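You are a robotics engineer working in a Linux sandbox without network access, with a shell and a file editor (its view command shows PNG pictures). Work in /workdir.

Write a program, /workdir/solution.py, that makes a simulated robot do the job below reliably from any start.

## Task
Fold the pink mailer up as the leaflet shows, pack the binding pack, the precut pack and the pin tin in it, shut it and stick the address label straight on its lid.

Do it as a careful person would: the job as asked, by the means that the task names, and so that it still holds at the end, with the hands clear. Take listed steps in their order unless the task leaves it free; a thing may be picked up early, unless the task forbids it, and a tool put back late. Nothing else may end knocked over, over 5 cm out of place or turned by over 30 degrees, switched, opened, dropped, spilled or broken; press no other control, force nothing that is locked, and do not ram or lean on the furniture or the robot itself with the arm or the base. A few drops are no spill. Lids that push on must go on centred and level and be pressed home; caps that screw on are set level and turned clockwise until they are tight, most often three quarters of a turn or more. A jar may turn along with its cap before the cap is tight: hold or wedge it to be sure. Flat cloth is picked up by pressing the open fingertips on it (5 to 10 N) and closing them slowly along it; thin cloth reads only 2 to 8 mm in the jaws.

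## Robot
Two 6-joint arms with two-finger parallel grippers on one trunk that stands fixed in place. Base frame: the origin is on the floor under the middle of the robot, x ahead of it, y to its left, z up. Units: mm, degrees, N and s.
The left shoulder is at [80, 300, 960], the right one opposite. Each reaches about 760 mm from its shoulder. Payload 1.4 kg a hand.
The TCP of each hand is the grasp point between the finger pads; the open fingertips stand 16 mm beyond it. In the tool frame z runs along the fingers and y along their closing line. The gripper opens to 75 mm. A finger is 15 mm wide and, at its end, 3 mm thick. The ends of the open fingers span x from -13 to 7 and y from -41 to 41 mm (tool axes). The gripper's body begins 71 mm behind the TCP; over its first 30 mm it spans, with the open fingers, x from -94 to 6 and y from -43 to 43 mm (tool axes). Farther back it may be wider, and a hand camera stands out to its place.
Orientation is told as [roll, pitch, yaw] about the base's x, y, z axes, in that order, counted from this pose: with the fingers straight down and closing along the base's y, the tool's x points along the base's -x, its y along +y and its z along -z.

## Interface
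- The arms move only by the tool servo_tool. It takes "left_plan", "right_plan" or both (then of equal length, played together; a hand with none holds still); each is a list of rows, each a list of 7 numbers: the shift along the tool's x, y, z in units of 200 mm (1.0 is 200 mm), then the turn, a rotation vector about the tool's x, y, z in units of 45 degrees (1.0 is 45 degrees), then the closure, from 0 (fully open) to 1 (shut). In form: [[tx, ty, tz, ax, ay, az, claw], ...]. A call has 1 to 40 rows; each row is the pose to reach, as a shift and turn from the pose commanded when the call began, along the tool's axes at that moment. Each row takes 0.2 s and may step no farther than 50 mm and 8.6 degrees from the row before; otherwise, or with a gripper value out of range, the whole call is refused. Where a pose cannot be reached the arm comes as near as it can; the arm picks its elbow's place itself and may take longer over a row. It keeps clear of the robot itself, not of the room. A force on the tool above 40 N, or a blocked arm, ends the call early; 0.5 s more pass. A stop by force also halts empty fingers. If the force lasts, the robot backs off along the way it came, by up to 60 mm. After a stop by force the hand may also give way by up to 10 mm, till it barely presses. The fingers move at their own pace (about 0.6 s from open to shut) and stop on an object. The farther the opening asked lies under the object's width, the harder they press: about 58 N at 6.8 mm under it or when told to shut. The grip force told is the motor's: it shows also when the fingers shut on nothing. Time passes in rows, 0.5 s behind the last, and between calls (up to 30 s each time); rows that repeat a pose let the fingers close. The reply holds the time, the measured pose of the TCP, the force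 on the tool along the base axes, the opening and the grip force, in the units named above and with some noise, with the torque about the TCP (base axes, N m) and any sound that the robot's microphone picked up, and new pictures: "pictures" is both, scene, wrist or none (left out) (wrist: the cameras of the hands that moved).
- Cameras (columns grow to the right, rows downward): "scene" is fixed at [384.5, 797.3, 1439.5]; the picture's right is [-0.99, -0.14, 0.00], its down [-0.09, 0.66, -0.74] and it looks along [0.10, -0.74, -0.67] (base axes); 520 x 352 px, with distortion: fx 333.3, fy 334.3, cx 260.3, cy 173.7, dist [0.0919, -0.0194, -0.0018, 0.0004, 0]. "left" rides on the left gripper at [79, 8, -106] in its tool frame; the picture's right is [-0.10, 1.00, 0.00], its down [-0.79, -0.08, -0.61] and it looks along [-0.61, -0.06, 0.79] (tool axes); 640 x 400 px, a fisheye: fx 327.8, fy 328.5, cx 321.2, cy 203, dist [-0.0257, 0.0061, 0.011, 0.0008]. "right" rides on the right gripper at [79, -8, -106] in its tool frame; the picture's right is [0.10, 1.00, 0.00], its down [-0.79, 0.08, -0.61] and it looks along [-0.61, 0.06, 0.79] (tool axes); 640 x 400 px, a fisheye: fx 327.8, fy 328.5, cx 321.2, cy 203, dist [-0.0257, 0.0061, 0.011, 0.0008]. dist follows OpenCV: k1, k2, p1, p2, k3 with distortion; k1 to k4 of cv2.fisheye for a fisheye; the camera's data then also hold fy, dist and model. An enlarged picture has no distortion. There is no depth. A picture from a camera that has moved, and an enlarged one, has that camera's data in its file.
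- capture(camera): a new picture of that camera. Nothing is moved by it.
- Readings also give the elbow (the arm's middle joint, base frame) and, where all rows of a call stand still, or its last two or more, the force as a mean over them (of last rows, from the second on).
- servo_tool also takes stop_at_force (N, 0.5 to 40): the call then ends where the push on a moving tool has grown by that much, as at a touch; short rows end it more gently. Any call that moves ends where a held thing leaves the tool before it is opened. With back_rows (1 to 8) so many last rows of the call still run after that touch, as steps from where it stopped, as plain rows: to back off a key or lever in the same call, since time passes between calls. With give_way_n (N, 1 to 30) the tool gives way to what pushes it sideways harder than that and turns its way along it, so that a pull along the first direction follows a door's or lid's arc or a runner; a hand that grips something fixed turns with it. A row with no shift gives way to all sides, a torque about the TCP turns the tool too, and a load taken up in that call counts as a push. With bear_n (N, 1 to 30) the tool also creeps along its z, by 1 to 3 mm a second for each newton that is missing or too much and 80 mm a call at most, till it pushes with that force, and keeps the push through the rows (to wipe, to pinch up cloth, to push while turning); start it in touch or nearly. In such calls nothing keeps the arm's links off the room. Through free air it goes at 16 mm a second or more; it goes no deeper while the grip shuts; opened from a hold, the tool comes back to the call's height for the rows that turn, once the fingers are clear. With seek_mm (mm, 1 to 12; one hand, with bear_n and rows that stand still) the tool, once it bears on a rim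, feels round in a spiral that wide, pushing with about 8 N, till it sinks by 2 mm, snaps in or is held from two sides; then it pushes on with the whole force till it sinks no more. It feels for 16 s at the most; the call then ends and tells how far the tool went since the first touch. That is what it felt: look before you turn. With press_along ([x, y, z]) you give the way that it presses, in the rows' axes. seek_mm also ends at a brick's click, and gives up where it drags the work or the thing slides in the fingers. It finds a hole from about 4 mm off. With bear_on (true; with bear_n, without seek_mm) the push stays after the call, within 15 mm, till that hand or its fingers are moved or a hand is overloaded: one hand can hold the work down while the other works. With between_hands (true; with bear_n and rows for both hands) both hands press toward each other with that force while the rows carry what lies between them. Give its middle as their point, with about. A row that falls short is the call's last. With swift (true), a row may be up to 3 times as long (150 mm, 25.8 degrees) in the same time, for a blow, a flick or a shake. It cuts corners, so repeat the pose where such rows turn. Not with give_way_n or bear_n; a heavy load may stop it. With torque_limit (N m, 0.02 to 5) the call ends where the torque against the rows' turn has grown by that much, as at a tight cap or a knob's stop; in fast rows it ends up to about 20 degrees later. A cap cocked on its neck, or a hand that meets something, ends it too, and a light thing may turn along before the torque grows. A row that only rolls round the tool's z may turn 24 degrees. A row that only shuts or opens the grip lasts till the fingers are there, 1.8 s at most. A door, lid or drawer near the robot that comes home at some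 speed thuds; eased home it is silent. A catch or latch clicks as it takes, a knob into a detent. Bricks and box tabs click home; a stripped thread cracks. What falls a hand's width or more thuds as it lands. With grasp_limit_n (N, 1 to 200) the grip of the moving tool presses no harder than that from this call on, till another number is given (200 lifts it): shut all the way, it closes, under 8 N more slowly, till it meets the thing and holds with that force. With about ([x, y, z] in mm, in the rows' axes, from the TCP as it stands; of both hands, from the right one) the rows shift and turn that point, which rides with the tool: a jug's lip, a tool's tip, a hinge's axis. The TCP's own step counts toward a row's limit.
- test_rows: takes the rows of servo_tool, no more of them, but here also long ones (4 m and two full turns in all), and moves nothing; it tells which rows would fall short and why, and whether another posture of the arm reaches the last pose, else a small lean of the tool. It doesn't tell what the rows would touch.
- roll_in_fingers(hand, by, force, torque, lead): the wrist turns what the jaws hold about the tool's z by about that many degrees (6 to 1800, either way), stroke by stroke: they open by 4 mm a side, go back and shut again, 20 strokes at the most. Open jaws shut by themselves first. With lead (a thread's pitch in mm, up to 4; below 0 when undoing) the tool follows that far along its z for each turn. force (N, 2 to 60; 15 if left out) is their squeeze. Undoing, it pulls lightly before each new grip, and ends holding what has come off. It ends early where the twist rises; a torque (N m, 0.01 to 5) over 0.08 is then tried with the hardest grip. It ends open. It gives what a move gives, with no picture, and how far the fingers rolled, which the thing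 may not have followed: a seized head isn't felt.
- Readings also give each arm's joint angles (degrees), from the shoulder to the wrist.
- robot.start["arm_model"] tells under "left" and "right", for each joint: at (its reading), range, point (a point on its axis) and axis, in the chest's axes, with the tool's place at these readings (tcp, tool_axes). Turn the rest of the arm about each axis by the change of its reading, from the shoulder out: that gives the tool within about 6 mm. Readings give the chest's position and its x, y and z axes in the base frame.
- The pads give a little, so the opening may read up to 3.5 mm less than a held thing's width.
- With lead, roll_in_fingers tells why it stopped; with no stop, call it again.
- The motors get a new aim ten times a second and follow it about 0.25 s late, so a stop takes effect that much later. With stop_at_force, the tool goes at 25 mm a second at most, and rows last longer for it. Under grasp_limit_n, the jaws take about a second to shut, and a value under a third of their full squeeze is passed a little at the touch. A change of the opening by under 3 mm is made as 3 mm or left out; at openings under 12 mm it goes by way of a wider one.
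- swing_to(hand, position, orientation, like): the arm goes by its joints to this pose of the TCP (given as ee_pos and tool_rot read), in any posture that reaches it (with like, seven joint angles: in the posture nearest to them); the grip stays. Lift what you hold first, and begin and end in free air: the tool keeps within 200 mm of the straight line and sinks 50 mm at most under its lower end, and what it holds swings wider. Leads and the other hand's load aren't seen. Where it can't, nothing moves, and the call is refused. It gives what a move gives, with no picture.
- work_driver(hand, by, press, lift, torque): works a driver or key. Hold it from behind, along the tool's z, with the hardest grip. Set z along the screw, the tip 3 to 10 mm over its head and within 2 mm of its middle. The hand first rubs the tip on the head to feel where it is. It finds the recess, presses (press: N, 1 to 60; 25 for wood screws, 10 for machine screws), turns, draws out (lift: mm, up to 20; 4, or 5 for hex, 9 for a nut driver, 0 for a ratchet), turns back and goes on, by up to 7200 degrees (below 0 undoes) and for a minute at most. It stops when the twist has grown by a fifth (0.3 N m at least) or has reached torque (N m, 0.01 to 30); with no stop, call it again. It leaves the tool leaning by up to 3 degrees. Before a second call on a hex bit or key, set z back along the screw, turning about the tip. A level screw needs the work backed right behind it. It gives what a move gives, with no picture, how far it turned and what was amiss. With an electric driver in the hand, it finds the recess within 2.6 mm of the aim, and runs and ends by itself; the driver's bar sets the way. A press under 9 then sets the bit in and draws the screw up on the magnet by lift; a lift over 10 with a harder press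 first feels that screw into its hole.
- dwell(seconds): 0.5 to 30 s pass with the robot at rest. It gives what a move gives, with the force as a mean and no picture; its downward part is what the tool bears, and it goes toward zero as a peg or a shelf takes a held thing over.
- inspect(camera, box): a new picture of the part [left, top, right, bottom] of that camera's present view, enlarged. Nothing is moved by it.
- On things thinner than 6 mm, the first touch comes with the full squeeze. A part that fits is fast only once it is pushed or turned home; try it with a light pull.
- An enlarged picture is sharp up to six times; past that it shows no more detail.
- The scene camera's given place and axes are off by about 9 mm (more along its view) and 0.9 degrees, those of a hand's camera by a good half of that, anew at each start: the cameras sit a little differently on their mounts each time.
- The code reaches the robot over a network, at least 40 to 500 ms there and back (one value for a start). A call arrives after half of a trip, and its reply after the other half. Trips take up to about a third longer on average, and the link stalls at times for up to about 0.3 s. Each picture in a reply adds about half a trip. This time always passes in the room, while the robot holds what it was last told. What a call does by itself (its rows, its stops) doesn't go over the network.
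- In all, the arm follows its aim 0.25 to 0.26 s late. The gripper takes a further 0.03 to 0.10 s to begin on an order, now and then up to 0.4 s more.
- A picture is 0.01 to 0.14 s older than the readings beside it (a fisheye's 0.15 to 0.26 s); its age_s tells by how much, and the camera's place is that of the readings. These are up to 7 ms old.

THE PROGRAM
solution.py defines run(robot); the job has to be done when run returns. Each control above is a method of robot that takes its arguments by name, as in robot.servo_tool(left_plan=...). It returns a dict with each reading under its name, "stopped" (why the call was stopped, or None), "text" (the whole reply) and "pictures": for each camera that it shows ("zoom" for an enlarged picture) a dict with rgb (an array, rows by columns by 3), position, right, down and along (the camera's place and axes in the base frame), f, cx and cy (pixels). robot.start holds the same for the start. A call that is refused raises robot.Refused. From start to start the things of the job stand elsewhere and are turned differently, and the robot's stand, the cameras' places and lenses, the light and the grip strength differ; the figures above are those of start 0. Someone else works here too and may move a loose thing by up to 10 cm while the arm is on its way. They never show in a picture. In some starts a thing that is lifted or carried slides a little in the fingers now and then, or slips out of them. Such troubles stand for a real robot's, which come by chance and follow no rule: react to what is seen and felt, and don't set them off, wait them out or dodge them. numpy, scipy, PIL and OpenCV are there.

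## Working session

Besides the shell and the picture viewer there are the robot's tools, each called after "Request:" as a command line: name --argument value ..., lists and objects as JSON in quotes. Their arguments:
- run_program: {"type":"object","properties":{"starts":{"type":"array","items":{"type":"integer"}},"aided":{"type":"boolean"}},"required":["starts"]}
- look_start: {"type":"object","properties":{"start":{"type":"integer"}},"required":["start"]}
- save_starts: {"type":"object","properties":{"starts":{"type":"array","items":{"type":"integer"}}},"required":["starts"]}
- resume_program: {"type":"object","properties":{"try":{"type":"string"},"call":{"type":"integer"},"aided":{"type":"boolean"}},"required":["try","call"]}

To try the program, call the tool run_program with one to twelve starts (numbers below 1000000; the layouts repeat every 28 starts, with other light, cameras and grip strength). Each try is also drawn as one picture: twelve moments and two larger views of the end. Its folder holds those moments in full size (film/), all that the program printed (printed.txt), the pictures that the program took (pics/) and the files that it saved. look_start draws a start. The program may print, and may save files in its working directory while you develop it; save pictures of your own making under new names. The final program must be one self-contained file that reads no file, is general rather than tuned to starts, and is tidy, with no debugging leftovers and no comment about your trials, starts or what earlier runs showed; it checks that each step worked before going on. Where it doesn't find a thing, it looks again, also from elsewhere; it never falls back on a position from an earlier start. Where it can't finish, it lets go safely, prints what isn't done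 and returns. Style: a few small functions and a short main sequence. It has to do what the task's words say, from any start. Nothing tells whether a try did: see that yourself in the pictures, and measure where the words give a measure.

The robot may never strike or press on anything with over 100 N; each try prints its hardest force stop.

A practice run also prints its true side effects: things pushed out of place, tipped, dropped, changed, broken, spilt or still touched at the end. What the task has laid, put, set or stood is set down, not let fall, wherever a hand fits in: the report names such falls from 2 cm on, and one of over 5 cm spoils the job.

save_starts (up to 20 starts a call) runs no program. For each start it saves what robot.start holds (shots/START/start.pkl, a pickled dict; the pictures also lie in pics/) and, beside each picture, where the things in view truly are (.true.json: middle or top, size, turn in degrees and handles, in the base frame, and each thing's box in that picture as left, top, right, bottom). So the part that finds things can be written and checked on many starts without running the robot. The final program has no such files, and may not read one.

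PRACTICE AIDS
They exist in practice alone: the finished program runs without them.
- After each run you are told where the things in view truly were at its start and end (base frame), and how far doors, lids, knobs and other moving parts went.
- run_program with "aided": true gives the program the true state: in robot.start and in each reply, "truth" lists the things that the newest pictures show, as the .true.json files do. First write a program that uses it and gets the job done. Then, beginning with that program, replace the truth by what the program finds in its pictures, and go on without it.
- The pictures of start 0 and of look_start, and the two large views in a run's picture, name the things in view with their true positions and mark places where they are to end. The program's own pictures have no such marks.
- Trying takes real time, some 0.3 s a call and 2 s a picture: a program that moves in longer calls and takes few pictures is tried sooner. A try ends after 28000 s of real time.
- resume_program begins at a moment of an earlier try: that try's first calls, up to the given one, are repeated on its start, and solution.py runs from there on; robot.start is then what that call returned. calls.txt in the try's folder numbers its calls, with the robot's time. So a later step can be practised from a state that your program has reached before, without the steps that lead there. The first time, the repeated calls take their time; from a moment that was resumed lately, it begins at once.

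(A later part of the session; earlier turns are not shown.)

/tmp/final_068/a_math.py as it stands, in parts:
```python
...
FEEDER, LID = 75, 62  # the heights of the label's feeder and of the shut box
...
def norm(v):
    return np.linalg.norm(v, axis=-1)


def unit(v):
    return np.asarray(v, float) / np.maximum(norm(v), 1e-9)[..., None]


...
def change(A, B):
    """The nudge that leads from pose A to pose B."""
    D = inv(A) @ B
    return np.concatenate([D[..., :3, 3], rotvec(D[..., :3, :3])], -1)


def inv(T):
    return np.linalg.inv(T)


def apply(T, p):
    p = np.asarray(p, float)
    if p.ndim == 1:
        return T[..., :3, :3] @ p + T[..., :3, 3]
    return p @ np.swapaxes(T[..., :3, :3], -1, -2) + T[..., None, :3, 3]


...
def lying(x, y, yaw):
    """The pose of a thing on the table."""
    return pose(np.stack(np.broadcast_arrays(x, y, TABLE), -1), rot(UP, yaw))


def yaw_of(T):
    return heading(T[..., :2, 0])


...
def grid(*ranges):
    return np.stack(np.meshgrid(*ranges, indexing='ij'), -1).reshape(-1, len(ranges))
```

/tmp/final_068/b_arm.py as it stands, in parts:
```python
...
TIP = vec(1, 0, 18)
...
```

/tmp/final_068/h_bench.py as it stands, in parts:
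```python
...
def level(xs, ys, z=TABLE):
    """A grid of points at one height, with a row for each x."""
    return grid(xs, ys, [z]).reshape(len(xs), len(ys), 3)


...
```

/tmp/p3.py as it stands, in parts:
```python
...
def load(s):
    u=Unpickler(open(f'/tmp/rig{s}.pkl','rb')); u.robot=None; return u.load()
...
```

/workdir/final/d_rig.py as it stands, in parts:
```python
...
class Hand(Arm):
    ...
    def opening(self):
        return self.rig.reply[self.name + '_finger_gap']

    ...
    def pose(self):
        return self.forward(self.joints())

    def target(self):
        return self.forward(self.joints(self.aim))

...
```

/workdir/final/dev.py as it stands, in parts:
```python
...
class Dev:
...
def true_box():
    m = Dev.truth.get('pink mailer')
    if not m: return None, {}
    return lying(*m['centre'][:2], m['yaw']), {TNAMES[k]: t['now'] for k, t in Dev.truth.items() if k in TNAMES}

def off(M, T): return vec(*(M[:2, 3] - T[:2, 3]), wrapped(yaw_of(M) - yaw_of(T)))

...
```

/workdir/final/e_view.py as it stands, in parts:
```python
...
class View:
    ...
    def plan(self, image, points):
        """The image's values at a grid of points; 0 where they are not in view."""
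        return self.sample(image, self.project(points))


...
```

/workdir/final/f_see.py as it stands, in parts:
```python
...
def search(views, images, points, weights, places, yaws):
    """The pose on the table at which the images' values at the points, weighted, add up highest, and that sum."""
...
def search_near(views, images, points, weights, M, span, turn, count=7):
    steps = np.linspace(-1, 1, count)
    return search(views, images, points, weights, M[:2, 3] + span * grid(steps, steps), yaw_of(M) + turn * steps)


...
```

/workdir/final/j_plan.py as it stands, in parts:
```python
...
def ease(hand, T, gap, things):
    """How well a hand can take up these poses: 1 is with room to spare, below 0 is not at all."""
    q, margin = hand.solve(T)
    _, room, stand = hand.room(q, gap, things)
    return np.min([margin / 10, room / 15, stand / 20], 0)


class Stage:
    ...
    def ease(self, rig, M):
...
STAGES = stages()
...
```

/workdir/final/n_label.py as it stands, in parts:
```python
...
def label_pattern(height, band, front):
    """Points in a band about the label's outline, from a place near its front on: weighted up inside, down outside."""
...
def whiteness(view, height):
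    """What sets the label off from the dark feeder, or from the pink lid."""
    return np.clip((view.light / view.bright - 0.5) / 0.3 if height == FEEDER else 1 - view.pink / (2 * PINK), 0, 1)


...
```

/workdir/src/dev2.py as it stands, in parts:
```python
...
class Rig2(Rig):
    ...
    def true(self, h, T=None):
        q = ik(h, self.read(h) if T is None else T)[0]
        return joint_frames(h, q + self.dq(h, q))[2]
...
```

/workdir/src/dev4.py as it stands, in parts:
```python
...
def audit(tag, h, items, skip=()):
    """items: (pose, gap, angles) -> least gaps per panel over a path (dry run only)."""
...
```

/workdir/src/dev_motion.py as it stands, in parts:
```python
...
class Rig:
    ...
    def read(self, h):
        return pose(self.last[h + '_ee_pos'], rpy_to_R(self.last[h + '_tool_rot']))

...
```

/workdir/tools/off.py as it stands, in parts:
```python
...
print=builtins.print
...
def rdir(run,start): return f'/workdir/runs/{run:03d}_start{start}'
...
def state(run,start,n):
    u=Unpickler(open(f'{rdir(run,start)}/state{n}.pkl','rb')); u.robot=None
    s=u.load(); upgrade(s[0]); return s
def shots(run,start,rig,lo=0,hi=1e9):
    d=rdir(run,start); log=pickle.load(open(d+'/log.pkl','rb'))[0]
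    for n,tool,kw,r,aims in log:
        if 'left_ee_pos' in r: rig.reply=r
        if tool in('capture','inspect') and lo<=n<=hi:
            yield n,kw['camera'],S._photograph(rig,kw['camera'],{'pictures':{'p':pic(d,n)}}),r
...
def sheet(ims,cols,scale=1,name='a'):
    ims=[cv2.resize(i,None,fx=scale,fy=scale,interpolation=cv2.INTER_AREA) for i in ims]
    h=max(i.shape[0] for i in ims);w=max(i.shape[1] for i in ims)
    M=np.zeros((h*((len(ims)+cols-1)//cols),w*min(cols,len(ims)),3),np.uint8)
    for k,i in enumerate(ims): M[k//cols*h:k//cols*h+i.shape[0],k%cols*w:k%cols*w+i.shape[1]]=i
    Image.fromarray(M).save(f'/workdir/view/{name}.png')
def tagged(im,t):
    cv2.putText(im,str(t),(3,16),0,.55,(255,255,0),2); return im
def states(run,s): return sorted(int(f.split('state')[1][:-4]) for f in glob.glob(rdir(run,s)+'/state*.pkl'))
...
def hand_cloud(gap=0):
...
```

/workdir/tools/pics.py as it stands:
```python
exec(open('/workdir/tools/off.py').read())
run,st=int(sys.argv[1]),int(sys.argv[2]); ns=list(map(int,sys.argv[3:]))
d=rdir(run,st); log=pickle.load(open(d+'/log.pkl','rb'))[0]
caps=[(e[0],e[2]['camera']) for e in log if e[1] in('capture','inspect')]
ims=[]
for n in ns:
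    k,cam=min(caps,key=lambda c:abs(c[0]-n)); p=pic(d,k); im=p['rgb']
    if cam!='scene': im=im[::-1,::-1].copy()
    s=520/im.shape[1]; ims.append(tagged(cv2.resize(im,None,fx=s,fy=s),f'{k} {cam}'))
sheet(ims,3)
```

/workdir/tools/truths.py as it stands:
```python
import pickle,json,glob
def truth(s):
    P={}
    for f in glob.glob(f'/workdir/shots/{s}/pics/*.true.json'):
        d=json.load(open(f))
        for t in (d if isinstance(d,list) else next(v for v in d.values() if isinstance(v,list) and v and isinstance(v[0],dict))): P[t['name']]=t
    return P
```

```bash
cd /workdir; cat > tools/when.py <<'E'
# when.py RUN START name : calls at which the truth of a thing changed
exec(open('/workdir/tools/off.py').read())
run,st,name=int(sys.argv[1]),int(sys.argv[2]),sys.argv[3]
last=None;ln=0
for n,tool,kw,r,aims in pickle.load(open(rdir(run,st)+'/log.pkl','rb'))[0]:
    for t in r.get('truth') or []:
        if t['name'].endswith(name):
            k=np.r_[t['centre'],t.get('tilt',0),t.get('now',0)]
            if last is None or norm(k-last)>4: print(ln,'->',n,k); last=k
            ln=n
E
python3 tools/when.py 70 3 'address label'; grep == runs/070_start3/out.txt | cut -c1-60|head -17; python3 tools/when.py 70 8 'address label'; grep == runs/070_start8/out.txt | cut -c1-60|head -17; sed -n 1,150p final/i_poses.py
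```

```text
0 -> 1 [ 609. -232.  815.    0.    0.]
540 -> 541 [ 604. -230.  818.   16.    0.]
541 -> 542 [ 587. -231.  814.   48.    0.]
542 -> 543 [ 576. -234.  783.   72.    0.]
== 0 find the mailer done: call 109 t=231 cpu=8 mem=150
== 1 find the packs done: call 140 t=308 cpu=19 mem=196
== 2 move the binding pack aside done: call 174 t=383 cpu=21
== 3 move the pin tin aside done: call 196 t=428 cpu=22 mem=
== 4 move the precut pack aside done: call 216 t=460 cpu=23 
== 5 raise the front wall done: call 327 t=682 cpu=27 mem=19
== 6 raise the back wall done: call 414 t=838 cpu=36 mem=196
== 7 build the left wall done: call 499 t=1020 cpu=38 mem=19
== 8 build the right wall done: call 597 t=1219 cpu=42 mem=1
== 9 pack the binding pack done: call 634 t=1292 cpu=43 mem=
== 10 pack the pin tin done: call 665 t=1345 cpu=45 mem=196
== 11 pack the precut pack done: call 693 t=1391 cpu=45 mem=
== 12 fold the tuck done: call 733 t=1482 cpu=46 mem=196
== 13 fold the right wing done: call 765 t=1556 cpu=51 mem=1
== 14 fold the left wing done: call 815 t=1655 cpu=59 mem=19
== 15 shut the lid done: call 865 t=1745 cpu=60 mem=196
== FAILED in stick the label on at call 1079: Failed('stick_
0 -> 1 [ 612. -223.  815.    0.    0.]
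525 -> 526 [ 614. -223.  819.   15.    0.]
526 -> 527 [ 593. -222.  828.   75.    0.]
527 -> 528 [ 574. -227.  782.   68.    0.]
== 0 find the mailer done: call 110 t=258 cpu=8 mem=154
== 1 find the packs done: call 141 t=340 cpu=19 mem=196
== 2 move the binding pack aside done: call 164 t=393 cpu=20
== 3 move the pin tin aside done: call 189 t=443 cpu=21 mem=
== 4 move the precut pack aside done: call 211 t=482 cpu=22 
== 5 raise the front wall done: call 312 t=694 cpu=24 mem=20
== 6 raise the back wall done: call 401 t=864 cpu=34 mem=203
== 7 build the left wall done: call 485 t=1057 cpu=38 mem=20
== 8 build the right wall done: call 582 t=1266 cpu=40 mem=2
== 9 pack the binding pack done: call 616 t=1337 cpu=41 mem=
== 10 pack the pin tin done: call 649 t=1396 cpu=43 mem=208
== 11 pack the precut pack done: call 679 t=1449 cpu=46 mem=
== 12 fold the tuck done: call 719 t=1548 cpu=50 mem=210
== 13 fold the right wing done: call 745 t=1620 cpu=51 mem=2
== 14 fold the left wing done: call 785 t=1711 cpu=53 mem=21
== 15 shut the lid done: call 826 t=1798 cpu=55 mem=212
== FAILED in stick the label on at call 1149: Failed('stick_


# ---------------------------------------------------------------- the hands' poses, in the mailer's frame

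def aimed(side, towards, tilt, roll, rake=0):
    """An orientation of the left hand (side 1), or its mirror image."""
    return lean(90 - side * (90 - towards), tilt, side * roll, rake)


def grip_on(panel, angles, point, towards, flip):
    """The jaws about a panel, with their tips at a point of it and heading along it."""
    return panel_frame(panel, angles) @ at(vec(*point, 1), axes(vec(cos(towards), sin(towards), 0), flip * UP))


def side_name(side):
    return 'left ' if side > 0 else 'right '


CORNER = vec(-210, 35, 1)
FLOOR_PRESS = at(vec(-30, 40, 2), lean(-75, 25, 90))
FIRST_GRIP = grip_on('front', {'front': 88}, (-40, -90), 70, 1)
FRONT_GRIP = grip_on('front', {'front': 88}, (62, -90), 115, -1)
FRONT = Crease('front', -40, {})


def under_front(depth, height=7):
    return at(FRONT.point(61 - depth, height), lean(90, 52, -90, 30))


def front_stop(angle, behind=4):
    radius, tilt = (np.interp(angle, (10, 45, 90, 140), keys) for keys in ((45, 42, 42, 46), (52, 48, 30, 20)))
    return at(FRONT.arc(angle, radius, behind), lean(90, tilt, -90, 30)), 0, [FRONT.way(angle + 90), FRONT.way(angle)]


def wall_grip(side, height=25):
    return at(Crease(side_name(side) + 'outer', -12, {}).point(-2.4, height), aimed(side, 0, 0, 90, 25))


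def wall_press(side):
    return at(Crease(side_name(side) + 'outer', -12, {}).point(-1.5, 63), aimed(side, 0, 18, 90, 25))


def tipped(side, roll, pitch, pivot=150):
    """The mailer with one side and its back raised."""
    return about(side * pivot * X, side * Y, roll) @ about(-58.5 * Y, X, pitch)


def hanging(share):
    """The blank as the hand on its front wall tips it, and as it then hangs, since that wall's crease gives."""
    held = tipped(1, 16 * share, 5 * share)
    return held, held @ nudge(share * vec(0, 0, -7.5, -5, 0, 0))


def lid_grip(back, lid):
    return grip_on('lid', {'back': back, 'lid': lid}, (-55, 212), -13, -1)


BACK_FOLD = [(45, 0), (55, -10), (65, -22), (75, -35), (90, -50), (105, -60), (120, -68), (135, -74), (150, -80), (162, -84),
             (171, -88)]


def ear_stop(side, wall, angles, angle, radius=40, behind=5):
    crease = Crease(f'{side_name(side)}{wall} ear', -90.5 if wall == 'front' else 74.5, angles)
    attitude = (-12, 45, 15) if wall == 'front' else vec(-8, 50, 80) + vec(45, -5, 25) * max(angle, 0) / 150
    return at(crease.arc(angle, radius, behind), aimed(side, *attitude)), 0, [crease.way(angle + 90)]


# The side wall's way up and over: the angles of its outer and inner part, where the finger meets the inner part,
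# the hand's tilt and rake, its gap, and how far the pad lies from the finger's outside.
ROLL_KEYS = np.array([(14, 3, 42, 50, 0, 0, 3), (26, 10, 41, 50, 3, 0, 3), (45, 20, 38, 50, 5, 0, 3),
                      (90, 45, 33, 36, 20, 10, 3), (90, 62, 35, 20, 24, 62, 2), (90, 90, 40, 15, 25, 60, 1.5),
                      (90, 130, 47, 5, 25, 54, 0), (90, 165, 53, 2, 25, 26, 0)])


def roll_stop(side, outer, inner, radius, tilt, rake, gap, lead):
    crease = Crease(side_name(side) + 'outer', -12, {})
    along, across = crease.way(outer + inner), crease.way(outer + inner + 90)
    p = crease.arc(outer, 62) + 4.7 * crease.way(outer + inner / 2) + radius * along - 1.5 * across
    return at(p, aimed(side, 0, tilt, 90, rake), finger(-side * (gap / 2 + lead))), gap, [across, along]


def beside_wall(side, out, height):
    return at(Crease(side_name(side) + 'outer', -12, {}).point(out, height), aimed(side, 0, 50, 90))


def slot(pack):
    u, v, towards = pack.slot
    return at(vec(u, v, 8), lean(towards, pack.rake))


def open_box(lid, tuck=0):
    return dict.fromkeys(NAMES[1:], 90) | {'lid': lid, 'tuck': tuck, 'left wing': 0, 'right wing': 0}


def lid_clamp(lid):
    return grip_on('lid', open_box(lid), (-60, 165), -12, -1)


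def tuck_clamp(lid, tuck):
    return grip_on('tuck', open_box(lid, tuck), (24, 252), -110, 1)


def astride(crease, flip, dip, rake, angle, slack, radius, behind):
    """One finger's end on a flap of the lid, the other finger behind the crease."""
    R = axes(-crease.way(dip), flip * crease.way(dip + 90)) @ rot(Y, rake)
    gap = np.clip(radius * (sin(angle - dip) + max(cos(angle - dip) * sin(dip) / cos(dip), 0)) + 2 + slack, 20, 74)
    return at(crease.arc(angle, radius, behind), R, finger(flip * gap / 2)), gap, [crease.way(angle + 90), crease.way(angle)]


def flap_stop(name, angles, angle, slack=26):
    along, *attitude = {'tuck': (25, 1, -5, -27), 'right wing': (174, 1, 18, 12), 'left wing': (174, -1, 18, 12)}[name]
    return astride(Crease(name, along, angles), *attitude, angle, slack, 42, np.interp(angle, (0, 90), (6, 1)))


def flap_entry(name, angles):
    """The poses and gaps that bring the fingers behind a flap."""
    T, gap, _ = flap_stop(name, angles, angles[name] - 23)
    return [(pose(90 * X) @ T if name == 'tuck' else backed(T, 50), gap), (T, gap)]


def hook_stop(lid, tuck, slack, behind=1):
    tilt, radius = np.interp(lid, (-8, 1, 21, 33, 45, 72), (16, 11, 6, 6, 17, 46)), np.interp(lid, (21, 72), (36, 30))
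    return *astride(Crease('tuck', 25, open_box(lid)), 1, tilt - lid, -18, tuck, slack, radius, behind)[:2], XYZ


def lid_press(lid):
    """The rear finger on the lid, the other one beyond its front edge."""
    tilt, gap = (np.interp(lid, (73, 75, 78, 83, 90), keys) for keys in ((33, 22, 12, 3, 0), (40, 46, 52, 55, 55)))
    R = rot(X, tilt) @ axes(-UP, -Y) @ rot(Y, -18)
    return at(apply(panel_frame('lid', open_box(lid)), (25, 208, -0.5)), R, finger(-gap / 2)), gap, XYZ


def label_grasp(roll):
    return at(vec(0, -31, 0), lean(90, 60, roll))


def label_stop(roll, height):
    """The hand at a height over the label's place, with the far end of the hanging label over its own."""
    return pose((0, 76 - np.sqrt(76 ** 2 - min(height, 40) ** 2), height)) @ label_grasp(roll)


def label_press(u, v):
    return at(vec(u, v, LID), lean(-15, 25, 0, 20))
```

```bash
cd /workdir && cat > /tmp/t1.py <<'E'
exec(open('/workdir/tools/off.py').read())
for s,lo,hi in ((3,537,547),(8,522,532),(0,534,553),(7,548,567),(11,611,617),(5,0,0)):
    rig,k,n,S.Dev.truth,_=[x for x in (state(70,s,n) for n in states(70,s)) if x[1]==8][0]; S.Dev.rig=rig
    G=rig.box.M@inv(true_box()[0]); L=S.Dev.truth['address label']; L=G@lying(*L['centre'][:2],L['yaw'])
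    P=rig.places['right']; print('start',s,'place',P[:2,3],yaw_of(P).round(),'ease',STAGES['right'].ease(rig,P).round(2),'label',L[:2,3],yaw_of(L).round())
    for n,tool,kw,r,aims in pickle.load(open(rdir(70,s)+'/log.pkl','rb'))[0]:
        if lo<=n<=hi and 'left_ee_pos' in r and tool=='servo_tool':
            rig.reply=r; h=rig.right; h.aim=aims['right'][0]; T=h.pose()
            c=apply(inv(L)@T,hand_cloud()); lab=np.maximum(abs(c-(0,0,75))-(30,45,0),0); fd=np.maximum(abs(c-(0,38,37.5))-(40,60,37.5),0)
            print(' ',n,'tip',apply(inv(P)@T,TIP).round(),'aim',apply(inv(P)@h.target(),TIP).round(),'label',norm(lab).min().round(),hand_cloud()[norm(lab).argmin()].round(),'feeder',norm(fd).min().round(),hand_cloud()[norm(fd).argmin()].round())
E
python3 /tmp/t1.py; python3 - <<'E'
import json,glob
for t in json.load(open(glob.glob('/workdir/shots/20/pics/*scene*.true.json')[0])):
    if 'label' in t['name']: print(t)
E
python3 tools/pics.py 70 0 534 552 557
```

```text
start 3 place [430. -34.] -107.0 ease 1.36 label [ 599.01 -241.48] -80.0
  538 tip [155. 115.  96.] aim [154. 116.  93.] label 47.0 [-30.  -8.  -9.] feeder 54.0 [-85. -43. -58.]
  540 tip [127. 115.  41.] aim [108. 109.  15.] label 0.0 [-85. -20. -45.] feeder 0.0 [-85. -20. -45.]
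  541 tip [117. 114.  31.] aim [114.  91.  16.] label 0.0 [-78. -22. -51.] feeder 0.0 [-85. -20. -45.]
  542 tip [128.  76.  14.] aim [124.  71.  13.] label 3.0 [-96.   0. -58.] feeder 21.0 [-94.  21. -48.]
  543 tip [128.  66.  13.] aim [126.  67.  16.] label 8.0 [-96.   0. -58.] feeder 30.0 [-94.  21. -48.]
  544 tip [130.  61.  15.] aim [128.  61.  17.] label 17.0 [-96.   0. -58.] feeder 38.0 [-94.  21. -48.]
  545 tip [127.  50.  15.] aim [127.  50.  17.] label 28.0 [-94.  21. -48.] feeder 51.0 [-94.  21. -48.]
  546 tip [123.  40.  16.] aim [122.  40.  18.] label 40.0 [-94.  21. -48.] feeder 63.0 [-94.  21. -48.]
  547 tip [116.  32.  16.] aim [115.  31.  18.] label 51.0 [-94.  21. -48.] feeder 73.0 [-96.  43. -58.]
start 8 place [430. -20.] -104.0 ease 1.26 label [ 617.77 -230.21] -60.0
  522 tip [160. -15.  79.] aim [158. -13.  83.] label 155.0 [ -5. -43. -58.] feeder 169.0 [-28. -43. -58.]
  524 tip [155. 115.  95.] aim [155. 116.  94.] label 46.0 [-36. -10. -15.] feeder 54.0 [-96. -43. -58.]
  526 tip [125. 115.  36.] aim [109. 109.  15.] label 0.0 [-94. -22. -51.] feeder 0.0 [-85. -20. -45.]
  527 tip [119.  99.  24.] aim [115.  91.  16.] label 0.0 [-85. -14. -58.] feeder 0.0 [-94. -21. -48.]
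  528 tip [125.  80.  11.] aim [123.  81.  15.] label 5.0 [-96. -14. -82.] feeder 11.0 [-94.   0. -48.]
  529 tip [127.  71.  14.] aim [127.  73.  17.] label 10.0 [-96.   0. -58.] feeder 20.0 [-94.   0. -48.]
  530 tip [130.  64.  15.] aim [130.  62.  17.] label 15.0 [-96.   0. -58.] feeder 31.0 [-94.   0. -48.]
  531 tip [128.  51.  16.] aim [128.  50.  17.] label 31.0 [-96.   0. -58.] feeder 46.0 [-94.  21. -48.]
  532 tip [124.  40.  15.] aim [124.  39.  18.] label 47.0 [-96.  14. -58.] feeder 60.0 [-94.  21. -48.]
start 0 place [434. -20.] -104.0 ease 1.21 label [ 570.95 -161.4 ] -87.0
  535 tip [156. 113.  96.] aim [154. 112.  93.] label 26.0 [-5. -3. 18.] feeder 40.0 [-16.  -5.   6.]
  537 tip [127. 110.  37.] aim [109. 106.  15.] label 0.0 [-42.  12. -21.] feeder 0.0 [-45.   0. -24.]
  538 tip [127. 103.  27.] aim [115.  88.  16.] label 2.0 [-47.  14. -27.] feeder 4.0 [-50.   0. -30.]
  539 tip [127.  85.  17.] aim [122.  77.  15.] label 3.0 [-58.  17. -36.] feeder 5.0 [-67.  18. -39.]
  540 tip [129.  66.  14.] aim [127.  65.  16.] label 2.0 [-68.  19. -42.] feeder 6.0 [-85.  20. -45.]
  541 tip [131.  57.  14.] aim [129.  57.  17.] label 3.0 [-76.  19. -42.] feeder 10.0 [-94.  21. -48.]
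  542 tip [129.  46.  15.] aim [127.  46.  17.] label 10.0 [-85.  20. -45.] feeder 20.0 [-94.  21. -48.]
  543 tip [125.  36.  15.] aim [123.  36.  18.] label 17.0 [-94.  21. -48.] feeder 32.0 [-94.  21. -48.]
  544 tip [118.  27.  16.] aim [116.  27.  18.] label 25.0 [-94.  21. -48.] feeder 44.0 [-94.  21. -48.]
  545 tip [108.  20.  17.] aim [106.  21.  19.] label 33.0 [-94.  21. -48.] feeder 53.0 [-96.  43. -58.]
  546 tip [97. 17. 17.] aim [96. 17. 19.] label 37.0 [-96.  43. -58.] feeder 58.0 [-96.  43. -58.]
  547 tip [85. 17. 16.] aim [85. 17. 20.] label 39.0 [-96.  43. -58.] feeder 61.0 [-96.  43. -58.]
  548 tip [74. 20. 17.] aim [74. 20. 20.] label 41.0 [-96.  43. -58.] feeder 63.0 [-96.  43. -58.]
  549 tip [65. 26. 19.] aim [64. 26. 19.] label 41.0 [-96.  43. -58.] feeder 64.0 [-96.  43. -58.]
  550 tip [57. 33. 19.] aim [56. 33. 18.] label 43.0 [-96.  43. -58.] feeder 66.0 [-96.  43. -58.]
  551 tip [57. 33. 19.] aim [56. 34. 19.] label 43.0 [-96.  43. -58.] feeder 66.0 [-96.  43. -58.]
start 7 place [416. -22.] -107.0 ease 1.28 label [ 589.58 -266.56] -125.0
  549 tip [154. 117.  96.] aim [155. 118.  94.] label 49.0 [-73. -43. -58.] feeder 47.0 [-62. -43. -58.]
  551 tip [126. 120.  42.] aim [109. 110.  15.] label 0.0 [-77. -20. -45.] feeder 0.0 [-96. -43. -58.]
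  552 tip [126. 123.  37.] aim [115.  92.  16.] label 0.0 [-68. -19. -42.] feeder 0.0 [-96. -43. -58.]
  553 tip [128. 109.  34.] aim [124.  72.  13.] label 2.0 [-77. -20. -45.] feeder 0.0 [-96. -43. -58.]
  554 tip [124.  86.  33.] aim [127.  53.  14.] label 1.0 [-96. -29. -58.] feeder 10.0 [-96. -43. -82.]
  555 tip [124.  44.  18.] aim [126.  41.  17.] label 30.0 [-96. -29. -82.] feeder 45.0 [-96. -43. -82.]
  556 tip [125.  42.  15.] aim [125.  43.  18.] label 40.0 [-96. -14. -82.] feeder 56.0 [-96. -43. -82.]
  557 tip [122.  39.  16.] aim [122.  40.  18.] label 53.0 [-96. -14. -82.] feeder 70.0 [-96. -43. -58.]
  558 tip [116.  32.  16.] aim [115.  33.  18.] label 66.0 [-96.   0. -58.] feeder 86.0 [-96. -29. -58.]
  559 tip [107.  26.  17.] aim [106.  27.  18.] label 77.0 [-96.  14. -58.] feeder 100.0 [-96.   0. -58.]
  560 tip [96. 22. 17.] aim [95. 23. 19.] label 88.0 [-96.  29. -58.] feeder 111.0 [-96.  29. -58.]
  561 tip [85. 21. 17.] aim [84. 22. 19.] label 93.0 [-96.  43. -58.] feeder 116.0 [-96.  43. -58.]
  562 tip [74. 24. 18.] aim [73. 25. 19.] label 96.0 [-96.  43. -58.] feeder 119.0 [-96.  43. -58.]
  563 tip [64. 31. 20.] aim [63. 31. 20.] label 98.0 [-96.  43. -58.] feeder 120.0 [-96.  43. -58.]
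  564 tip [57. 37. 19.] aim [56. 38. 19.] label 98.0 [-96.  43. -58.] feeder 121.0 [-96.  43. -58.]
  565 tip [57. 37. 19.] aim [56. 39. 19.] label 98.0 [-96.  43. -58.] feeder 121.0 [-96.  43. -58.]
start 11 place [424. -20.] -107.0 ease 1.6 label [ 591.94 -226.43] -83.0
  612 tip [159. 110.  95.] aim [158. 112.  94.] label 49.0 [-39. -11. -18.] feeder 55.0 [-85. -43. -58.]
  614 tip [130. 111.  40.] aim [113. 105.  15.] label 0.0 [-94. -21. -48.] feeder 0.0 [-94. -21. -48.]
  615 tip [122. 107.  41.] aim [117.  87.  16.] label 0.0 [-71. -21. -48.] feeder 0.0 [-96. -43. -58.]
  616 tip [122. 108.  40.] aim [122. 107.  41.] label 0.0 [-71. -22. -51.] feeder 0.0 [-96. -43. -58.]
  617 tip [122. 108.  40.] aim [122. 107.  41.] label 0.0 [-71. -22. -51.] feeder 0.0 [-96. -43. -58.]
start 5 place [450. -20.] -104.0 ease 1.62 label [ 675.58 -376.67] -90.0Traceback (most recent call last):
  File "<stdin>", line 3, in <module>
TypeError: string indices must be integers, not 'str'
```

View /workdir/view/a.png

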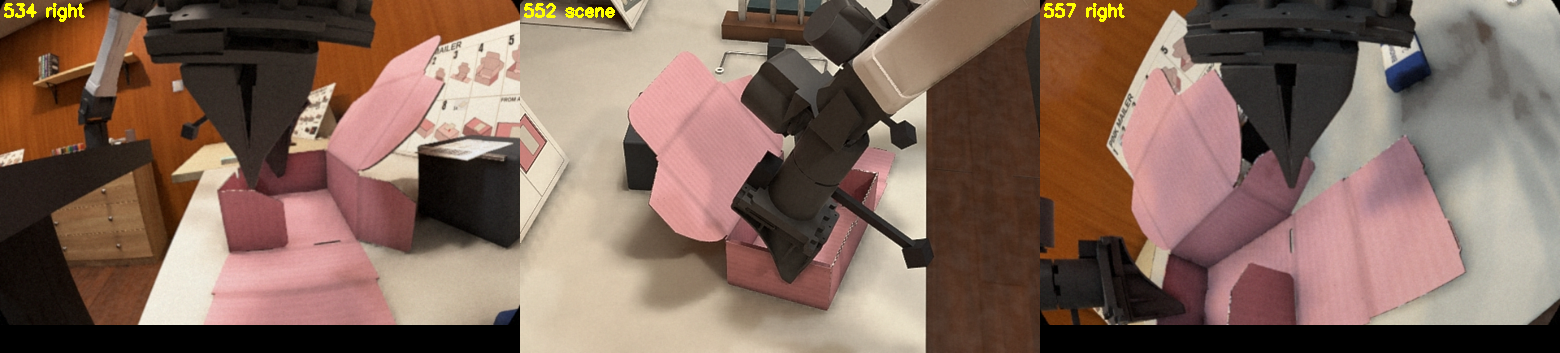

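```bash
cd /workdir && python3 - <<'E'
import json,glob
for s in (20,3,9):
  for f in glob.glob(f'/workdir/shots/{s}/pics/*scene*.true.json'):
    d=json.load(open(f)); 
    for t in (d if isinstance(d,list) else [v for v in d.values() if isinstance(v,list)][0]):
        if 'mailer' not in t['name'] and 'pack' not in t['name'] and 'pin' not in t['name']: print(s,t)
E
cat tools/rigs.py; cat final/k_packs.py
```

```text
20 {'name': 'address label', 'centre': [465.0, -429.0, 815.0], 'size': [60.0, 90.0, 0.0], 'yaw': -64.0, 'tilt': 0, 'foot_top_z': [814.0, 816.0], 'box': [357, 74, 394, 90]}
20 {'name': 'label feeder', 'centre': [499.0, -412.0, 777.0], 'size': [120.0, 118.0, 75.0], 'yaw': -64.0, 'tilt': 0, 'foot_top_z': [740.0, 815.0], 'box': [332, 67, 384, 118]}
3 {'name': 'address label', 'centre': [609.0, -232.0, 815.0], 'size': [60.0, 90.0, 0.0], 'yaw': -79.0, 'tilt': 0, 'foot_top_z': [814.0, 816.0], 'box': [265, 116, 284, 124]}
9 {'name': 'address label', 'centre': [502.0, -260.0, 815.0], 'size': [60.0, 90.0, 0.0], 'yaw': -116.0, 'tilt': 0, 'foot_top_z': [814.0, 816.0], 'box': [230, 84, 250, 91]}
exec(open('/workdir/tools/off.py').read())
def planned():
    """start -> rig just after planning, from the newest run that has it"""
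    out={}
    for d in sorted(glob.glob('/workdir/runs/0[6-9]*_start*')+glob.glob('/workdir/runs/1*_start*')):
        run=int(d.split('/')[-1][:3]); st=int(d.split('start')[1])
        if run<67 or not os.path.exists(d+'/out.txt'): continue
        for line in open(d+'/out.txt'):
            if line.startswith('== 1 '): out[st]=(run,int(line.split('call ')[1].split()[0]))
    return {st:state(run,st,n)[0] for st,(run,n) in sorted(out.items())}
def ez(rig,M,pairs):
    out=[]; things=cKDTree(rig.bench.points())
    for pair in pairs:
        poses=[(h,M@T) for h,T in zip(rig.hands,pair) if T is not None]
        s=[]
        for h,T in poses:
            q,m=h.solve(T); _,room,st=h.room(q,30,things); s.append(f'{h.name[0]}{m:.0f}/{min(st,99):.0f}'+(f'/t{room:.0f}' if room<20 else ''))
        if len(poses)==2: s.append(f'g{arm_gap(*(h.shapes(h.solve(T)[0]) for h,T in poses)):.0f}')
        out.append(' '.join(s))
    return ' | '.join(out)
def top(rig,Ms=(),angles=FLAT):
    im=np.full((300,480,3),40,np.uint8)
    dots(im,apply(rig.bench.frame,grid([0],np.arange(-600,rig.bench.end,5),[0])),(200,200,200))
    dots(im,apply(rig.bench.frame,grid(np.arange(0,600,5),[rig.bench.end],[0])),(120,120,120))
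    dots(im,rig.bench.feet,(0,200,200))
    for p in rig.loose_packs(): dots(im,p.points(),(255,255,0))
    dots(im,apply(rig.box.M,RIM[::2]),(120,80,80))
    for M,c in zip(Ms,((255,100,100),(100,255,100),(100,100,255),(255,100,255),(255,255,255))): dots(im,apply(M,placed(folded(angles),RIM_PANEL,RIM)[::2]),c)
    return im


# ---------------------------------------------------------------- moving the packs

def grasps(headings, rakes):
    """Tool poses in a pack's frame."""
    return at(7 * UP, lean(*grid(headings, rakes).T))


def grasp_ease(hand, pack, T, grasp):
    things, gap = hand.rig.things(pack), min(pack.width(grasp) + 20, 75)
    return np.min([ease(hand, backed(T @ grasp, way), gap, things) for way in (0, 90)], 0)


def packing_ease(rig, pack, T):
    """How well the pack can be taken from these poses in the way it goes into the box."""
    return np.max([grasp_ease(rig.hand(pack.side), pack, T, G) for G in grasps(pack.across, [pack.rake])], 0)


def pick(hand, pack, grasp):
    rig, width = hand.rig, pack.width(grasp)
    hand.travel(backed(pack.T @ grasp, 90), min(width + 20, 75))
    expected = pack.T
    if not pack.find([hand_view(hand)], pack.T[:2, 3], (150, 150)):
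        find_pack(rig, pack)
    if norm(change(expected, pack.T)) > 25:
        raise Failed(f'the {pack.name} has been moved')
    T = pack.T @ grasp
    hand.reach(backed(T, 25), 3)
    hand.reach(T)
    if not width - 6 < hand.pinch(12) < width + 3:
        raise Failed(f'the {pack.name} is not between the fingers')
    hand.load, pack.T = functools.partial(put_on_table, hand, pack, grasp, pack.T), None
    hand.move(backed(T, 25), backed(T, 55), step=20, careful=True)


def put(hand, pack, grasp, T, off):
    """Sets the pack down at T; off gives the poses on the way there and back."""
    width = pack.width(grasp)
    hand.reach(off(T @ grasp, 25), 3, careful=True)
    if hand.opening() < width - 6:
        raise Failed(f'the {pack.name} has slipped out')
    hand.reach(lifted(T @ grasp, 1))
    hand.set_gap(width + 6)
    hand.load = None
    hand.move(off(T @ grasp, 100), step=20)


def put_on_table(hand, pack, grasp, T):
    hand.travel(backed(T @ grasp, 55), load=45)
    put(hand, pack, grasp, T, backed)
    pack.T = T
    if not pack.find([hand_view(hand)], T[:2, 3], (60, 60)):
        find_pack(hand.rig, pack)


def free_room(rig, pack, places, busy):
    """How far a pack at these places stays from the busy points, other things and the table's edges."""
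    front, left = rig.bench.inside(places)
    others = [other.points() for other in rig.loose_packs() if other is not pack]
    away = cKDTree(np.vstack([busy, *others])[:, :2]).query(places[..., :2])[0]
    return np.min([away, rig.bench.room(places), front + 15, abs(left) + 20], 0) - norm(pack.size[:2]) / 2


def park(rig, pack, busy):
    """Moves a pack to where it is out of the way and easy to take."""
    if pack.T is None:
        find_pack(rig, pack)
    if min(free_room(rig, pack, pack.T[:3, 3], busy) / 25, packing_ease(rig, pack, pack.T)) > 0.6:
        return
    places = grid(range(220, 720, 20), range(-560, 640, 20), [TABLE])
    room = np.minimum(free_room(rig, pack, places, busy) / 25, 1.5)
    roomy = room >= min(1, np.sort(room)[-60])
    T = lying(*places[roomy, :2].T[..., None], np.arange(0, 360, 30))
    worth = np.minimum(room[roomy, None], packing_ease(rig, pack, T))
    worth = np.minimum(worth, 1.5) - norm(T[..., :3, 3] - pack.T[:3, 3]) / 1000
    order = np.argsort(-worth, None)[:300]
    T, worth, options = T.reshape(-1, 4, 4)[order], worth.ravel()[order], []
    for hand, grasp in itertools.product(rig.hands, grasps(range(0, 360, 90), (0, 15, 30, 45))):
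        if pack.width(grasp) < 62:
            scores = np.minimum(grasp_ease(hand, pack, T, grasp), min(grasp_ease(hand, pack, pack.T, grasp), 1.5))
            scores = np.minimum(scores, worth) + 0.1 * (scores + worth) - pack.width(grasp) / 500
            options.append((scores.max(), hand, grasp, T[scores.argmax()]))
    _, hand, grasp, goal = max(options, key=lambda option: option[0])
    hand.other.rest()
    pick(hand, pack, grasp)
    put_on_table(hand, pack, grasp, goal)


def move_aside(rig, pack):
    """Moves a pack out of the way of the blank and the hands."""
    spaces = [STAGES[name].space(rig, M) for name, M in rig.places.items()]
    swept = apply(drag_path(rig, rig.places['front'], ()), SURFACE[::3]).reshape(-1, 3)
    park(rig, pack, np.vstack([*spaces, swept]))


# ---------------------------------------------------------------- dragging the flat blank

DRAG_SPOTS = np.array([(s * u, v, 0) for s in (1, -1) for u, v in (
    (190, 0), (124, 30), (124, -30), (115, 86), (115, -86), (110, 185), (50, -90), (50, 205), (50, 150), (50, 90),
    (50, 262), (60, 30), (60, -30), (15, 0))])


def drag_path(rig, goal, packs):
    """Poses that lead the mailer to the goal, in a bow round whatever stands on the table."""
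    tree = cKDTree(np.vstack([rig.bench.feet] + [pack.points() for pack in packs])[:, :2])
    outline = placed(folded(rig.box.angles), RIM_PANEL[::5], RIM[::5])
    first, last, t = rig.box.M @ pose(HEART), goal @ pose(HEART), np.linspace(0, 1, 25)[:, None]
    turn, best = wrapped(yaw_of(last) - yaw_of(first)), (np.inf, None)
    for *bow, turn in grid(*[range(-120, 121, 40)] * 2, (turn, turn - 360 * np.sign(turn))):
        hearts = first[:3, 3] * (1 - t) + last[:3, 3] * t + vec(*bow, 0) * np.minimum(1.5 * sin(180 * t), 1)
        path = lying(*hearts[:, :2].T, yaw_of(first) + turn * t[:, 0]) @ pose(-HEART)
        rim = apply(path, outline)
        room = tree.query(rim[..., :2], distance_upper_bound=25)[0].min(1)
        room = np.min([room, rig.bench.inside(hearts)[0] - 70, 590 - hearts[:, 0]], 0)
        way = np.r_[0, norm(np.diff(rim, axis=0)).max(1).cumsum()]
        wanted = np.minimum(np.minimum(room[0] + 0.15 * way, room[-1] + 0.15 * (way[-1] - way)), 25)
        best = min(best, (way[-1] + 40 * np.maximum(wanted - room, 0).mean(), path), key=lambda tried: tried[0])
    return best[1]


def drag_tracks(rig, path):
    """How well the hands can follow two spots of the blank along a path, their common tilt, and the spots' tracks."""
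    tracks, things, options = np.swapaxes(apply(path, DRAG_SPOTS), 0, 1), rig.things(rig.box), []
    apart, span = (tracks[:, None, :, 1] - tracks[:, :, 1]).min(2), norm(DRAG_SPOTS[:, None] - DRAG_SPOTS)
    for tilt in (-3, 10, 22):
        poses = [at(tracks, lean(-25 * hand.side, tilt)) for hand in rig.hands]
        scores = [np.minimum(ease(hand, T, 0, things) - 0.3, (rig.bench.inside(tracks)[0] - 15) / 20).min(1)
                  for hand, T in zip(rig.hands, poses)]
        worth = np.minimum(np.minimum(np.minimum.outer(*scores), (apart - 110) / 30), 1)
        pairs = np.unravel_index(np.argsort(-worth - span / 500, None)[:60], worth.shape)
        gaps = arm_gap(*(hand.shapes(hand.solve(T[k])[0]) for hand, T, k in zip(rig.hands, poses, pairs))).min(1)
        worth = np.minimum(worth[pairs], gaps / 25)
        best = (worth + span[pairs] / 500).argmax()
        options.append((worth[best] - tilt / 60, tilt, {hand: tracks[k[best]] for hand, k in zip(rig.hands, pairs)}))
    return max(options, key=lambda option: option[0])


def drag(rig, tilt, tracks):
    """Drags the blank with the shut fingers of both hands, pressed on it, along their tracks."""
    aims, count = {hand: track[0] for hand, track in tracks.items()}, len(tracks[rig.left])
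    bear = {'bear_n': 1.5, 'press_along': (lean(0, tilt).T @ -UP).tolist()}

    def above(hand, height):
        return at(aims[hand] + height * UP, lean(-25 * hand.side, tilt))

    def go(heights, **options):
        rig.move({hand: [above(hand, height) for height in heights] for hand in rig.hands}, **options)

    def tip(hand):
        return apply(hand.pose(), TIP) * (1, 1, 0) + TABLE * UP

    for hand in sorted(rig.hands, key=lambda hand: hand.side * (tip(hand) - aims[hand])[1]):
        hand.travel(above(hand, 50), 0)
    go((15, 0), step=15)
    go((0,), hold=5, **bear)
    tracks = {hand: track + tip(hand) - track[0] for hand, track in tracks.items()}
    for k in range(1, count + 7):
        lags = {hand: track[min(k, count - 1)] - tip(hand) for hand, track in tracks.items()}
        if k >= count and max(map(norm, lags.values())) < 4:
            break
        aims = {hand: aims[hand] + lag * min(0.8, 35 / (norm(lag) + 1e-9)) for hand, lag in lags.items()}
        go((0,), step=4, hold=1, **bear)
    aims = {hand: tip(hand) for hand in rig.hands}
    go((5, 60), step=15)
    for hand in rig.hands:
        hand.settle()


def drag_to_edge(rig):
    """Drags the blank, stroke by stroke, to where its front wall can be raised."""
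    stage, goal = STAGES['front'], rig.places['front']
    enough = min(stage.ease(rig, goal), 1) - 0.6
    for count in range(10):
        look(rig)
        if stage.ease(rig, rig.box.M) > enough - count / 30 and overhanging(rig.bench, rig.box.M) > 0.4:
            return
        path = drag_path(rig, goal, rig.loose_packs())
        way = np.r_[0, norm(np.diff(apply(path, DRAG_SPOTS[[1, 16]]), axis=0)).max(1).cumsum()]
        strokes = []
        for length in np.minimum(way[-1], (200, 130, 70)):
            part = path[abs(way - np.linspace(0, length, int(length / 30) + 2)[:, None]).argmin(1)]
            worth, *stroke = drag_tracks(rig, np.array([*part[:-1], between(part[0], part[-1], 1.1, HEART)]))
            strokes.append((worth + length / 300, stroke, part[-1]))
        _, stroke, end = max(strokes, key=lambda option: option[0])
        drag(rig, *stroke)
        rig.box.M = end
    raise Failed('the blank could not be dragged to the edge of the table')
```

```bash
cd /workdir && cat > /tmp/t2.py <<'E'
exec(open('/workdir/tools/rigs.py').read())
ims=[];LAB={}
for d in sorted(glob.glob('/workdir/runs/068_start*')+glob.glob('/workdir/runs/070_start*')):
    run=int(d.split('/')[-1][:3]); s=int(d.split('start')[1]); st=states(run,s)
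    rig,k,n,S.Dev.truth,_=state(run,s,st[1]); S.Dev.rig=rig
    G=rig.box.M@inv(true_box()[0]); t=S.Dev.truth['address label']; L=G@lying(*t['centre'][:2],t['yaw'])
    views=[v for n,c,v,r in shots(run,s,rig,st[0]+1,st[1])][:7]
    t0=time.process_time()
    ims_=[whiteness(v,FEEDER)*v.clear for v in views]
    E,sc=search(views,ims_,*label_pattern(FEEDER,24,-15),grid(range(380,800,12),range(-560,100,12)),range(-150,-29,10))
    for band,span in ((18,24),(9,8),(4.5,3)): E,sc=search_near(views,ims_,*label_pattern(FEEDER,band,-15),E,span,.6*span)
    print(run,s,L[:2,3].round(),yaw_of(L).round(),'found',change(L,E)[[0,1,5]].round(),round(sc,2),round(time.process_time()-t0,1))
    LAB[s]=(run,st[1],L,E)
    P=apply(L,level(np.arange(-130,130),np.arange(-100,160),75))
    v=max(views[1:],key=lambda v:(v.plan(v.clear,P).mean()>.95)*(-unit(L[:3,3]-v.T[:3,3])[2]))
    im=np.uint8(np.clip(v.plan(np.float32(v.rgb),P),0,255))
    for p in apply(inv(L),rig.bench.feet)[::2]: cv2.circle(im,(int(p[1]+100),int(p[0]+130)),0,(0,255,255),-1)
    cv2.rectangle(im,(100+38-59,130-60),(100+38+59,130+60),(255,0,0),1); cv2.rectangle(im,(55,100),(145,160),(0,255,0),1)
    ims.append(tagged(im,s))
sheet(ims[:24],6); pickle.dump(LAB,open('/tmp/lab.pkl','wb'))
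E
python3 /tmp/t2.py
```

```text
68 1 [ 487. -406.] -124.0 found [-2. -3.  2.] 1.06 2.8
68 13 [ 641. -139.] -84.0 found [-2. -4.  2.] 1.94 2.5
68 14 [ 528. -274.] -93.0 found [-4. 11.  2.] 2.67 2.4
68 16 [ 583. -367.] -123.0 found [-4.  0.  1.] 2.46 2.4
68 19 [ 607. -120.] -109.0 found [-3. -2.  0.] 2.31 2.3
68 2 [ 642. -231.] -81.0 found [-5.  3.  1.] 3.64 2.3
68 20 [ 475. -416.] -63.0 found [-16. 127. -90.] 1.06 2.3
68 23 [ 503. -440.] -64.0 found [-40. 123. -91.] 1.37 2.4
68 25 [ 697. -182.] -96.0 found [-4.  0. -2.] 3.14 2.4
68 4 [ 692. -383.] -90.0 found [ -6. -10.   1.] 1.23 2.5
68 6 [ 564. -429.] -55.0 found [-2.  4.  0.] 2.1 2.3
68 9 [ 488. -255.] -115.0 found [-6. -1. -1.] 2.89 2.4
70 0 [ 570. -163.] -88.0 found [-4. -3. -0.] 2.48 2.3
70 10 [ 484. -381.] -117.0 found [-2. -3.  0.] 2.03 2.5
70 11 [ 596. -227.] -83.0 found [-9. -2. -0.] 3.17 2.4
70 12 [ 537. -234.] -130.0 found [-3. -5.  1.] 3.0 2.6
70 15 [ 672. -330.] -79.0 found [-7.  2.  0.] 2.96 2.4
70 17 [ 705. -206.] -56.0 found [1. 4. 0.] 2.41 2.6
70 26 [ 518. -234.] -80.0 found [-2. -2.  3.] 3.34 2.3
70 3 [ 598. -242.] -80.0 found [-4. -1. -0.] 3.35 2.6
70 5 [ 676. -375.] -90.0 found [-4.  1.  2.] 2.15 2.4
70 7 [ 590. -267.] -125.0 found [ 2. -4.  0.] 3.21 2.4
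70 8 [ 614. -232.] -61.0 found [-3.  3.  0.] 3.55 2.5
70 9 [ 488. -255.] -115.0 found [-6.  0.  0.] 2.88 2.4
```

View /workdir/view/a.png

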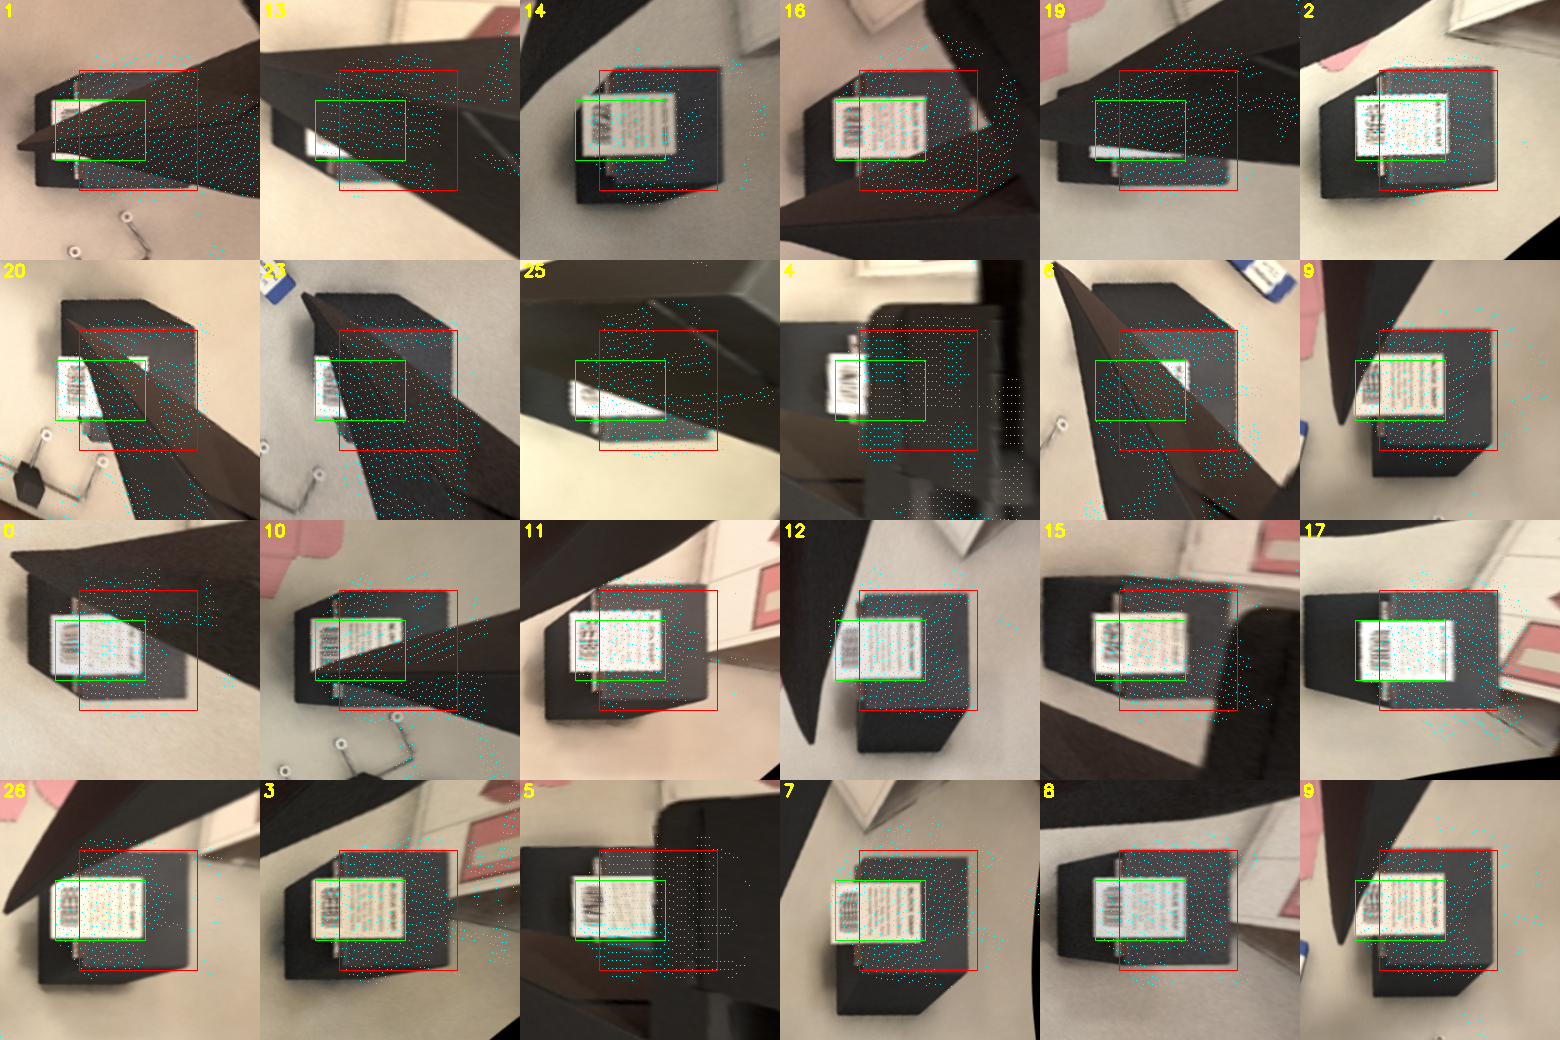

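```bash
cd /workdir && cat > tools/audit.py <<'E'
# audit.py RUN : least distance of the right hand to feeder and label, by step
exec(open('/workdir/tools/off.py').read())
for run in map(int,sys.argv[1:]):
  for d in sorted(glob.glob(f'/workdir/runs/{run:03d}_start*')):
    s=int(d.split('start')[1]); st=states(run,s)
    rig,k,n,S.Dev.truth,_=state(run,s,st[1]); S.Dev.rig=rig
    G=rig.box.M@inv(true_box()[0]); t=S.Dev.truth['address label']; L=G@lying(*t['centre'][:2],t['yaw'])
    best={}
    for n,tool,kw,r,aims in pickle.load(open(d+'/log.pkl','rb'))[0]:
        if 'left_ee_pos' in r and tool=='servo_tool':
            k=int(np.searchsorted(st,n)); k+=2*(run<=68 and k>2)
            if k>=16: continue
            rig.reply=r; h=rig.right; h.aim=aims['right'][0]
            c=apply(inv(L)@h.pose(),hand_cloud(h.opening())); lab=np.maximum(abs(c-(0,0,75))-(30,45,0),0); fd=np.maximum(abs(c-(0,38,37.5))-(60,59,37.5),0)
            best[k]=min(best.get(k,(99,0)),(min(norm(lab).min(),norm(fd).min()),n))
    print(run,s,' '.join(f'{k}:{v:.0f}@{n}' for k,(v,n) in best.items() if v<30))
E
python3 tools/audit.py 68 70
```

```text
68 1 8:18@534
68 13 8:26@537
68 14 2:8@145
68 16 13:11@742
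68 19 5:17@318
68 2 8:0@544
68 20 2:27@154 8:19@539 9:28@583
68 23 2:11@147
68 25 
68 4 9:10@569
68 6 9:15@601 13:24@738
68 9 2:9@147
70 0 5:11@284 8:0@537 13:6@734
70 10 8:21@612 13:15@785
70 11 2:24@150 5:19@350 8:0@614
70 12 5:23@279 8:23@570 13:0@744
70 15 2:4@149 8:25@638
70 17 8:27@560
70 26 7:19@567 12:9@738 15:3@858
70 3 8:0@540 13:12@744
70 5 15:3@849
70 7 8:0@551 13:17@754
70 8 2:22@148 5:12@259 8:0@526 9:20@597
70 9 2:19@147 5:30@375 8:16@674 13:6@893
```

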